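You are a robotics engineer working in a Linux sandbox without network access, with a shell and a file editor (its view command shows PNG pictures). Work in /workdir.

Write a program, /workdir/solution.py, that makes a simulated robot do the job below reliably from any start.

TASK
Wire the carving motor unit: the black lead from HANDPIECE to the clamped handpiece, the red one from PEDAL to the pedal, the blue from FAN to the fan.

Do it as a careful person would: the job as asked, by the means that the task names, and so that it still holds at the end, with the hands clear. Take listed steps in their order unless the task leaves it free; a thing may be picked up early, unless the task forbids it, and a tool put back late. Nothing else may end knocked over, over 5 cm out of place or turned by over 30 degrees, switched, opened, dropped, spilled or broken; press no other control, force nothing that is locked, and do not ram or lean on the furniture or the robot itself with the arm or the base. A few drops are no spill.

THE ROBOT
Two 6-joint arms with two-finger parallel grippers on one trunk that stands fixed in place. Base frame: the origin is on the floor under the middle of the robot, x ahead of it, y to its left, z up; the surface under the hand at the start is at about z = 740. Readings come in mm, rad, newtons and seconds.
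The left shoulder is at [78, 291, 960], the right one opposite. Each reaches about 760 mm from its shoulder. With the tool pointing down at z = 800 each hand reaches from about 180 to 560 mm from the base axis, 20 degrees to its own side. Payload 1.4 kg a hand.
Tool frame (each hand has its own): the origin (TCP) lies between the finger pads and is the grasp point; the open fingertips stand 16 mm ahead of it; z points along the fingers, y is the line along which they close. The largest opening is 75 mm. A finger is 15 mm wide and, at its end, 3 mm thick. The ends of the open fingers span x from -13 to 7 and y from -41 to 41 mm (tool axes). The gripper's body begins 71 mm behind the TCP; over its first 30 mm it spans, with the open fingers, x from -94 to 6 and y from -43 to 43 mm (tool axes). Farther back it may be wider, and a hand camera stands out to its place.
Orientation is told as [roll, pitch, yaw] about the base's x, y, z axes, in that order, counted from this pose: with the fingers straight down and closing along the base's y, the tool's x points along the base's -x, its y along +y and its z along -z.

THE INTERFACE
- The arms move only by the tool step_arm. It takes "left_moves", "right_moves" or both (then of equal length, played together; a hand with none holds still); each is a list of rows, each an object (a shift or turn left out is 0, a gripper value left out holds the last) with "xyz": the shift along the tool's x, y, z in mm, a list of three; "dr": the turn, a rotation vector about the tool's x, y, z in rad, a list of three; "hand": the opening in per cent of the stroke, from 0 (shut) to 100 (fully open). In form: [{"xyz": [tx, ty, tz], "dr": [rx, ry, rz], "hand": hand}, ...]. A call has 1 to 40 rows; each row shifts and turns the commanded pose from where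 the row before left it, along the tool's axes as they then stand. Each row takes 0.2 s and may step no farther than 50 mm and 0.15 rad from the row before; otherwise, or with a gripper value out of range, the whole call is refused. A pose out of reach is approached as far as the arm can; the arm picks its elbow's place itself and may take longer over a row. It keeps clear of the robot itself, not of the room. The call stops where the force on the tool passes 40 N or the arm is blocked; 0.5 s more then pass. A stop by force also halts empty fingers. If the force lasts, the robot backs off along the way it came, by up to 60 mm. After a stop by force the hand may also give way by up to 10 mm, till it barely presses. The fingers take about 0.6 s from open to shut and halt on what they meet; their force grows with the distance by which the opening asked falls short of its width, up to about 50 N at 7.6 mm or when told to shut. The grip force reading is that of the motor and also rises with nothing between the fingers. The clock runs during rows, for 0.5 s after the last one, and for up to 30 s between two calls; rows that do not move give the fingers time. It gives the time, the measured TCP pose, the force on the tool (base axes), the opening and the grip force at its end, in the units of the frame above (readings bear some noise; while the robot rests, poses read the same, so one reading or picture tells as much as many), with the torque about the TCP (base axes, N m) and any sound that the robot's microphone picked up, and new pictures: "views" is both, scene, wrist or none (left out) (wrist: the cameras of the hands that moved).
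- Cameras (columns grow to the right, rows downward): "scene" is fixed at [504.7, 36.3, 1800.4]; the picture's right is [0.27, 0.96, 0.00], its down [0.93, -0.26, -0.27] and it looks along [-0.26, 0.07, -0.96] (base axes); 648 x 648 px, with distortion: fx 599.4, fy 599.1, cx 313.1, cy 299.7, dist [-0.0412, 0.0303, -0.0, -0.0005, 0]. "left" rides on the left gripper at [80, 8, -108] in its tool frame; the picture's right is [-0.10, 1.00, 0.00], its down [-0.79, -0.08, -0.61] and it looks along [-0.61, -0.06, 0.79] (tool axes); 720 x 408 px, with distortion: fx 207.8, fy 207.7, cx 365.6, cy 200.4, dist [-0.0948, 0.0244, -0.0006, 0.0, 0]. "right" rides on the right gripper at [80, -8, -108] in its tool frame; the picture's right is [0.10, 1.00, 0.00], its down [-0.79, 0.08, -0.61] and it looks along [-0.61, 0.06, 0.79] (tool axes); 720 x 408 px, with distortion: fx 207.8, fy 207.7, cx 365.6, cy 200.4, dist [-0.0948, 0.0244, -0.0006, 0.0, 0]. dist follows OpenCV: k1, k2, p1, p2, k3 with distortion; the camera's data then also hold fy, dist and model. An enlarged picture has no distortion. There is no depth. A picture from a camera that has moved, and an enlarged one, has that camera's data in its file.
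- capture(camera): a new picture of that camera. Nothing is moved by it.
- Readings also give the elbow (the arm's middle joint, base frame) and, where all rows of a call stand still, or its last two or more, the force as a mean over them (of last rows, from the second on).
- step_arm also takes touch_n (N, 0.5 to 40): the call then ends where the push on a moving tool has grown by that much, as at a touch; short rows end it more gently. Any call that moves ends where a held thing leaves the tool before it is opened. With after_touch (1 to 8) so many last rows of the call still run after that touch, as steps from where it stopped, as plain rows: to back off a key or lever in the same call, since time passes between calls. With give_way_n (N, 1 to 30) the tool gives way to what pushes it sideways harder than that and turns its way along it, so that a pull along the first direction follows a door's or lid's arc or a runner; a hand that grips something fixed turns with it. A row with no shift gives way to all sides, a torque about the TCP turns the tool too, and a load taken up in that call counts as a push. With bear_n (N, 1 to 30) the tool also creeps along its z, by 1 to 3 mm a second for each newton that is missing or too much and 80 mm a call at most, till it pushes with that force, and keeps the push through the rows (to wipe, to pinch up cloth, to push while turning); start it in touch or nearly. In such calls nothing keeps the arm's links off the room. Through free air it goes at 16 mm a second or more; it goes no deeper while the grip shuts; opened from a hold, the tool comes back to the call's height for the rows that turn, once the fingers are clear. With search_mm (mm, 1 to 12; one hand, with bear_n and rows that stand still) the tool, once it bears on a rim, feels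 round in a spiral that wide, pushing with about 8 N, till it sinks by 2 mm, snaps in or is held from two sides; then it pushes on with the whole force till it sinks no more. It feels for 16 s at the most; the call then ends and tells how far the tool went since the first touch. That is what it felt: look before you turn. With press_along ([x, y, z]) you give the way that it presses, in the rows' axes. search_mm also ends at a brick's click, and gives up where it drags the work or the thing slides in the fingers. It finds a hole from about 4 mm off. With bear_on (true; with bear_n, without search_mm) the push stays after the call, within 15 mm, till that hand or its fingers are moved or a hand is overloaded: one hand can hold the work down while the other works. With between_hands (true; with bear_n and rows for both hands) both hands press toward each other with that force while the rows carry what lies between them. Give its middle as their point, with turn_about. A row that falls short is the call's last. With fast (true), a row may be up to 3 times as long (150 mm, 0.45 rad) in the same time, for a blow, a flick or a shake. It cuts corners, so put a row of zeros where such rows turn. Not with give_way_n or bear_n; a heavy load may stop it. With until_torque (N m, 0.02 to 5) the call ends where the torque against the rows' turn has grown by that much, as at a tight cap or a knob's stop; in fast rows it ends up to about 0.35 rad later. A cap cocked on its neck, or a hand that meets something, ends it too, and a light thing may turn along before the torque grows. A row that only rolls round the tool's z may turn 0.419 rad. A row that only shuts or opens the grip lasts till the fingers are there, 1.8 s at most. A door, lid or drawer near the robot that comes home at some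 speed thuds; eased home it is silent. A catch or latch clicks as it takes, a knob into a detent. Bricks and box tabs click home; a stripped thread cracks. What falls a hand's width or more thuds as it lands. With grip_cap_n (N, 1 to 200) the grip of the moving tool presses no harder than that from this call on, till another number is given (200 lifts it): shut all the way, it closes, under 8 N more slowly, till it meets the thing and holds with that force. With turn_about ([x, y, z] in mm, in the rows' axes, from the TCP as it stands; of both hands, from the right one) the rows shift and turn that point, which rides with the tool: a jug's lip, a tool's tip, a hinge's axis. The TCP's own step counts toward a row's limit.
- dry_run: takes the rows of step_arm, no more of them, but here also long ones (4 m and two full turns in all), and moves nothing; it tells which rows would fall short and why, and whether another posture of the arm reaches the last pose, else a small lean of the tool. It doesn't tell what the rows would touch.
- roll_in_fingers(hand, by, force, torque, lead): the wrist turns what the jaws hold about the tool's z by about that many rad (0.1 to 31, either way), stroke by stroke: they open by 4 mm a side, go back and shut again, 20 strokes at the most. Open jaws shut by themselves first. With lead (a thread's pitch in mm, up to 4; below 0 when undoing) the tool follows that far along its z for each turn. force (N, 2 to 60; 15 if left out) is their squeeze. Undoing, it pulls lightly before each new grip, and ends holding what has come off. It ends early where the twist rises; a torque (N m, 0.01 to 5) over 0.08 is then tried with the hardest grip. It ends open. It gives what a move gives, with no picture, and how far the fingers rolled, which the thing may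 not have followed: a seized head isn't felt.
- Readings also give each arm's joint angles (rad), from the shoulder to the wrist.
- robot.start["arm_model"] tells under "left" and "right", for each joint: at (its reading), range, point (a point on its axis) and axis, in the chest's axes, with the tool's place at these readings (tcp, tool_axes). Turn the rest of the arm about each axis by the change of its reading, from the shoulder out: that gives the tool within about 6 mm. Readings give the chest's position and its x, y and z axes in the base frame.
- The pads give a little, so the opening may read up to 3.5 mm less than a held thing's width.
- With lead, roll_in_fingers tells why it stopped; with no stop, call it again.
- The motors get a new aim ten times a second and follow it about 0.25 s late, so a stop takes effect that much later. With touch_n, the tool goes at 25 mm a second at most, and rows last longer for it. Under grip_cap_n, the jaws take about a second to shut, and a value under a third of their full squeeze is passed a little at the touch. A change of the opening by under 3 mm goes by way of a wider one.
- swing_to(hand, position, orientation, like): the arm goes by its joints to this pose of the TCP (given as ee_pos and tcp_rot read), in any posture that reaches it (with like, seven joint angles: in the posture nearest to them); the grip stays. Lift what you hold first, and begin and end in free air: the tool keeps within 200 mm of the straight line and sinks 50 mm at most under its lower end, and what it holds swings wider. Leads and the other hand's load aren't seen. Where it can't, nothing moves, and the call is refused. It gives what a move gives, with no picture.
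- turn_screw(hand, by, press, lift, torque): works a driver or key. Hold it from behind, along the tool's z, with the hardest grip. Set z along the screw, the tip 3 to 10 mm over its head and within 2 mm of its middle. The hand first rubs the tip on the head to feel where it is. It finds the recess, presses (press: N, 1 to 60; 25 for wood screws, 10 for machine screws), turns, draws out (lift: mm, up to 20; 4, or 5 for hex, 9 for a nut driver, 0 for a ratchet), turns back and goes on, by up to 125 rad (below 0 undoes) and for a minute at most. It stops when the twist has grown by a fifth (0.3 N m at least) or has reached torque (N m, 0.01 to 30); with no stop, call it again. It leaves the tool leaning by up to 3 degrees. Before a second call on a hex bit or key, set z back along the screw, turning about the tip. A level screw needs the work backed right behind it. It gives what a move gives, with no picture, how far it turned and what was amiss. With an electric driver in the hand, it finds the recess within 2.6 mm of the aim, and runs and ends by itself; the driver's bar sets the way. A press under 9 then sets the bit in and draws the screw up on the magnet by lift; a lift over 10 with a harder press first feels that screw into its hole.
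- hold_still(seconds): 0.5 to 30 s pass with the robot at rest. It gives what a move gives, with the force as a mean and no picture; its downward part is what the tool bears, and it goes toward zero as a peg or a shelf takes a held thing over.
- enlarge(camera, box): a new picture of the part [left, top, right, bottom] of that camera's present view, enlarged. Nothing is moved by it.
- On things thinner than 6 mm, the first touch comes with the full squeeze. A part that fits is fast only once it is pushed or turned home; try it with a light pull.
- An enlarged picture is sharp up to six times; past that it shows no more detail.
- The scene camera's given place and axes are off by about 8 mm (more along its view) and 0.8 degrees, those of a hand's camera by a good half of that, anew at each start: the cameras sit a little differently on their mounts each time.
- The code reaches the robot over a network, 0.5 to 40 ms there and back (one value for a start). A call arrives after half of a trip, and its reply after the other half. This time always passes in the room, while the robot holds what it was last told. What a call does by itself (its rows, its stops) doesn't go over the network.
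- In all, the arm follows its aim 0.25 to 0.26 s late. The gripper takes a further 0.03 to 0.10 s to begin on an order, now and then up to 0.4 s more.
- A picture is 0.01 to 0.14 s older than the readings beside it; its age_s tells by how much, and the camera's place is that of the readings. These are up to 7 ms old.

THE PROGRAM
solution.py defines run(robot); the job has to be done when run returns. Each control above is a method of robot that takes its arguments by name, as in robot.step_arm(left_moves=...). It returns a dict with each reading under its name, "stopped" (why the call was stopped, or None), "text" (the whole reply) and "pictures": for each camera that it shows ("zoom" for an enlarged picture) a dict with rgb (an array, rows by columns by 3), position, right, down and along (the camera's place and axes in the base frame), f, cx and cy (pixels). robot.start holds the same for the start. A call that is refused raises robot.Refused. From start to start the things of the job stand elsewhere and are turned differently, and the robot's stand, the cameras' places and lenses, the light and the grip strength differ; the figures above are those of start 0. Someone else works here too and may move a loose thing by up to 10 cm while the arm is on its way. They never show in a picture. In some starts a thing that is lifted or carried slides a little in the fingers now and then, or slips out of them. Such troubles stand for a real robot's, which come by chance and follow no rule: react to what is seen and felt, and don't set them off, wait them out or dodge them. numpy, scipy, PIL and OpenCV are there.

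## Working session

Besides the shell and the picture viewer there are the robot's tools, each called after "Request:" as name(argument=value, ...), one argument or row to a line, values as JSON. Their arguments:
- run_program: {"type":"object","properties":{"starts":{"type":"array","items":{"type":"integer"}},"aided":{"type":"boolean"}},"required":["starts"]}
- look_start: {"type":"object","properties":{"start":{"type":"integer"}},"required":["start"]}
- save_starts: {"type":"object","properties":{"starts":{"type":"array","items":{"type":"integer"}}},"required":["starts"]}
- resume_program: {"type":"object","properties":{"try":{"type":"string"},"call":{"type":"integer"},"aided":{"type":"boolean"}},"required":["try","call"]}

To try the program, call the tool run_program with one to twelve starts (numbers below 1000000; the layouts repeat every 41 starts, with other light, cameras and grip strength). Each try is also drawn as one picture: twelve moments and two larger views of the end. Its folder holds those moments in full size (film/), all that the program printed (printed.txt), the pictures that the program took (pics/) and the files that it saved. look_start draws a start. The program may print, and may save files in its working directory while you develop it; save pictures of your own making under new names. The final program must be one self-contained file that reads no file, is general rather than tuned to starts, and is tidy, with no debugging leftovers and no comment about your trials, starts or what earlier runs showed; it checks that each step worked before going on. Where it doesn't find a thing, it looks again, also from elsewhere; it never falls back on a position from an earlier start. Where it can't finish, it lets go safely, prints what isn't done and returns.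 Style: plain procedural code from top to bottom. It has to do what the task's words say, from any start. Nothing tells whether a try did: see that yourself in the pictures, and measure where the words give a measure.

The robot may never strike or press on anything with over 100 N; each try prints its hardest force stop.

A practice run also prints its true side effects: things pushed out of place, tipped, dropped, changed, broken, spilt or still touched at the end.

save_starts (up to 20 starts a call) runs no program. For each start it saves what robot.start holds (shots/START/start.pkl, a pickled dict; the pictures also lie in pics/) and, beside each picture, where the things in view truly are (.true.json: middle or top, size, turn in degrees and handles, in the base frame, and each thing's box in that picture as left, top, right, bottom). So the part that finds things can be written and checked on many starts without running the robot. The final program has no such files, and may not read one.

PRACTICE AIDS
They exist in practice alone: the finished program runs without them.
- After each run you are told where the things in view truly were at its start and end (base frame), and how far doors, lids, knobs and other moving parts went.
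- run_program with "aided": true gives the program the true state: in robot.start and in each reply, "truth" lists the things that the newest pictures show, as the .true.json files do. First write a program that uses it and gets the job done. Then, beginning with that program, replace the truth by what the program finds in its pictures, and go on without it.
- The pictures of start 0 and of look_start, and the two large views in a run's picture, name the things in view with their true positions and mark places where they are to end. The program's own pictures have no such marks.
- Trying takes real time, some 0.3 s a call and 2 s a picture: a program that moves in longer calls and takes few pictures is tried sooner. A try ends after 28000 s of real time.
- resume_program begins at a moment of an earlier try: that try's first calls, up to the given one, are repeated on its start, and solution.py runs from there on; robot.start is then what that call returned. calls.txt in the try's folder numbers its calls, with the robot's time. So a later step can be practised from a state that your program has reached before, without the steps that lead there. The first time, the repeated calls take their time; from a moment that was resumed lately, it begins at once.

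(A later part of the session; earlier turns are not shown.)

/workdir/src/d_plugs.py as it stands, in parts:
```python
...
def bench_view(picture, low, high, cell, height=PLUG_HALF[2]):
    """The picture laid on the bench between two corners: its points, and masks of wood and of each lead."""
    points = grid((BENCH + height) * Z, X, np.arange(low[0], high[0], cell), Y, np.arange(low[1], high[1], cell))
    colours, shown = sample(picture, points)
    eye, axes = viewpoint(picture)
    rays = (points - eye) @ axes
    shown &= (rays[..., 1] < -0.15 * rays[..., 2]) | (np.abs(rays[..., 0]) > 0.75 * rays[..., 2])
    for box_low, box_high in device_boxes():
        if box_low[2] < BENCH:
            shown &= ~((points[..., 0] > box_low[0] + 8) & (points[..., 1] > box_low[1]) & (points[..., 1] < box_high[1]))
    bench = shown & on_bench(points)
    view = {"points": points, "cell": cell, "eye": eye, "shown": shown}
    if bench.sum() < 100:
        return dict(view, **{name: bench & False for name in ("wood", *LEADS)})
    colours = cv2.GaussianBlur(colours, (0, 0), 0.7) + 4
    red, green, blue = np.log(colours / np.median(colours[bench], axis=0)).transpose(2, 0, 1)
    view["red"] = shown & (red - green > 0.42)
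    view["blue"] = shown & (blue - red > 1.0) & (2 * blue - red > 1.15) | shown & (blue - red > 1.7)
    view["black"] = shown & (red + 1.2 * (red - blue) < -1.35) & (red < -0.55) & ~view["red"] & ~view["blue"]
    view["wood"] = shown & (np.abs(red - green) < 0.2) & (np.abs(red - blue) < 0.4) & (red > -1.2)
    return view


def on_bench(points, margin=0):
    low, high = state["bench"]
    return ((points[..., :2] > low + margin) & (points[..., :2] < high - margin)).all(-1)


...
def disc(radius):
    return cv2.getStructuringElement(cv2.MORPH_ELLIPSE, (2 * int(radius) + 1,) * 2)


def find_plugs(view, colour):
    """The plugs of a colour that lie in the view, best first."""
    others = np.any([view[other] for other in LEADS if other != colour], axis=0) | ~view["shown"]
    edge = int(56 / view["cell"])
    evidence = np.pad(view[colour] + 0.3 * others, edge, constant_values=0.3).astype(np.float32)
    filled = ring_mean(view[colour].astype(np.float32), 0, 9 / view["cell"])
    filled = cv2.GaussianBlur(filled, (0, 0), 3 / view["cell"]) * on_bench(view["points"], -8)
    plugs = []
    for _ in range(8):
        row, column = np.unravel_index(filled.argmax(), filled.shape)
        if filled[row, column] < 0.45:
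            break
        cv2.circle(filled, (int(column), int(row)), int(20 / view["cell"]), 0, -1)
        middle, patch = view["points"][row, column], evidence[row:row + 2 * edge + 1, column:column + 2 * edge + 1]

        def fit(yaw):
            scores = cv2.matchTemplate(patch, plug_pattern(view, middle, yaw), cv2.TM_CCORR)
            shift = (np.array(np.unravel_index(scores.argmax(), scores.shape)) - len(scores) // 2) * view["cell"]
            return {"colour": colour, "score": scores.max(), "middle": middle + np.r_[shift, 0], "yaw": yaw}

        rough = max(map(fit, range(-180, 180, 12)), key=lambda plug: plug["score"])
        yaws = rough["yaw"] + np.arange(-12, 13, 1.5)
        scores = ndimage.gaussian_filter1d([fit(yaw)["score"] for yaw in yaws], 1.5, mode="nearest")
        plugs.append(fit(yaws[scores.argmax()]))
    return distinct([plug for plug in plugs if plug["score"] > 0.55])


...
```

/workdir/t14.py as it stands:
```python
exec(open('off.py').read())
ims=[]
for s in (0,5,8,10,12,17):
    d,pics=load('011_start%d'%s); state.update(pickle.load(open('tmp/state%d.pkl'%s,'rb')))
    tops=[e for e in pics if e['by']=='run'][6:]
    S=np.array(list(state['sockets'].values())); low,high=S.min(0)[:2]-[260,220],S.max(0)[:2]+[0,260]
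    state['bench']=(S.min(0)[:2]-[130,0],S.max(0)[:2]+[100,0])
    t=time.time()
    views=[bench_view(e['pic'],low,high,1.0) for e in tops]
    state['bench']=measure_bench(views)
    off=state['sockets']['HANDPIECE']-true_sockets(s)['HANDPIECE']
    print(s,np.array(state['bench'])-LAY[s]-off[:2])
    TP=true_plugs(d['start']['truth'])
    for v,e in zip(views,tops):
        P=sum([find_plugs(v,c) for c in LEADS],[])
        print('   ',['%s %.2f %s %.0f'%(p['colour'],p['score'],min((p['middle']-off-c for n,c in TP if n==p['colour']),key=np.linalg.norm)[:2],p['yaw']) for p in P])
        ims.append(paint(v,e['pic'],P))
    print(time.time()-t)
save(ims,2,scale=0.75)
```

```bash
cd /workdir && python - <<'E'
s=open('src/d_plugs.py').read()
a=s.index("    colours = cv2.GaussianBlur(colours, (0, 0), 0.7) + 4"); b=s.index("def on_bench")
s=s[:a]+'''    tint = np.log(cv2.GaussianBlur(colours, (0, 0), 0.7) + 4)
    tint -= np.median(tint[bench], axis=0)
    plain = (bench & (np.abs(tint - tint[..., :1]).max(2) < 0.2))[..., None].astype(np.float32)
    window = (int(60 / cell),) * 2
    tint -= cv2.blur(tint * plain, window) / (cv2.blur(plain, window)[..., None] + 0.05)
    red, green, blue = tint.transpose(2, 0, 1)
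    view["wood"] = shown & (np.abs(red - green) < 0.2) & (np.abs(red - blue) < 0.3) & (red > -0.5)
    shown &= on_bench(points, -2)
    view["red"] = shown & (red - green > 0.45)
    view["blue"] = shown & (blue - red > 0.9) & ((2 * blue - red > 1.15) | (blue - red > 1.6))
    coloured = cv2.dilate(view["blue"].astype(np.uint8), disc(1.5 / cell)).astype(bool) | view["red"]
    view["black"] = shown & (2 * blue - 2.5 * red > 0.75) & (red < -0.35) & ~coloured
    return view


'''+s[b:]
s=s.replace(''' * on_bench(view["points"], -8)''','')
open('src/d_plugs.py','w').write(s)
s=open('t14.py').read()
s=s.replace("    off=state","    views=[bench_view(e['pic'],low,high,1.0) for e in tops]\n    off=state")
open('t14.py','w').write(s)
E
python t14.py
```

```text
0 [[-281.1 -488. ]
 [  48.3  402. ]]
    ['black 0.61 [-4.1 -1. ] 78', 'red 0.82 [-6.1 -2. ] 84', 'blue 0.73 [-5.1  1. ] -70', 'blue 0.72 [-7.1 -3. ] 104']
    ['black 0.61 [-2.1 -5. ] -86', 'black 0.60 [-4.1 -2. ] 80', 'red 0.80 [-4.1 -4. ] -94', 'blue 0.71 [-5.1 -3. ] -74']
1.025083065032959
5 [[-287.3 -484.9]
 [  49.7  405.1]]
    ['black 0.75 [-6.3  2.1] 90', 'red 0.79 [-4.3 -0.9] 134', 'blue 0.78 [-6.3  3.1] -88', 'blue 0.78 [-6.3  1.1] 98']
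    ['black 0.71 [-0.3 -0.9] -87', 'red 0.87 [-1.3  1.1] 130', 'red 0.84 [-2.3  1.1] -87', 'blue 0.74 [-1.3  1.1] -90']
1.0896992683410645
8 [[-291.2 -486.2]
 [  51.   408.8]]
    ['black 0.62 [-7.2  1.8] 106', 'red 0.77 [-5.2  0.8] 102', 'blue 0.75 [-6.2  1.8] -80', 'blue 0.75 [-5.2  2.8] 82']
    ['black 0.61 [-6.2 -3.2] -87', 'red 0.82 [-5.2 -2.2] -87', 'red 0.82 [-6.2  1.8] 98', 'red 0.59 [-123.2 -143.2] -90', 'blue 0.71 [-6.2 -2.2] -81']
1.2948899269104004
10 [[-284.  -484.7]
 [  50.4  405.3]]
    ['black 0.78 [-6.   1.3] 93', 'red 0.83 [-6.  -1.7] 98', 'blue 0.88 [-5.   0.3] 90', 'blue 0.84 [-6.  -0.7] -88']
    ['black 0.70 [-5.   0.3] -58', 'red 0.80 [-7.  -2.7] 96', 'red 0.80 [-5.  -0.7] -84', 'blue 0.82 [-6.  -0.7] -88']
1.1191504001617432
12 [[-288.3 -491.4]
 [  50.9  405.6]]
    ['black 0.71 [-6.3  0.6] 92', 'red 0.81 [-5.3 -1.4] 80', 'blue 0.83 [-6.3  0.6] 74', 'blue 0.72 [-5.3  1.6] -106']
    ['black 0.75 [-3.3 -6.4] -72', 'red 0.85 [-4.3 -1.4] 78', 'red 0.79 [-4.3 -5.4] -96', 'blue 0.80 [-4.3 -2.4] -108']
1.0216577053070068
17 [[-293.6 -487.3]
 [  48.9  400.7]]
    ['black 0.73 [-1.6 -3.3] 96', 'red 0.85 [-5.6 -2.3] 76', 'red 0.67 [-193.6   -5.3] -92', 'red 0.64 [-194.6   34.7] 93', 'red 0.60 [-195.6   93.7] -92', 'red 0.55 [-192.6  341.7] 88', 'blue 0.77 [-5.6 -3.3] 81', 'blue 0.74 [-3.6 -0.3] -94']
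    ['black 0.68 [-3.6 -2.3] -86', 'red 0.84 [-4.6 -2.3] 74', 'red 0.82 [-2.6 -3.3] -100', 'blue 0.75 [-4.6 -3.3] -99']
1.2692811489105225
```

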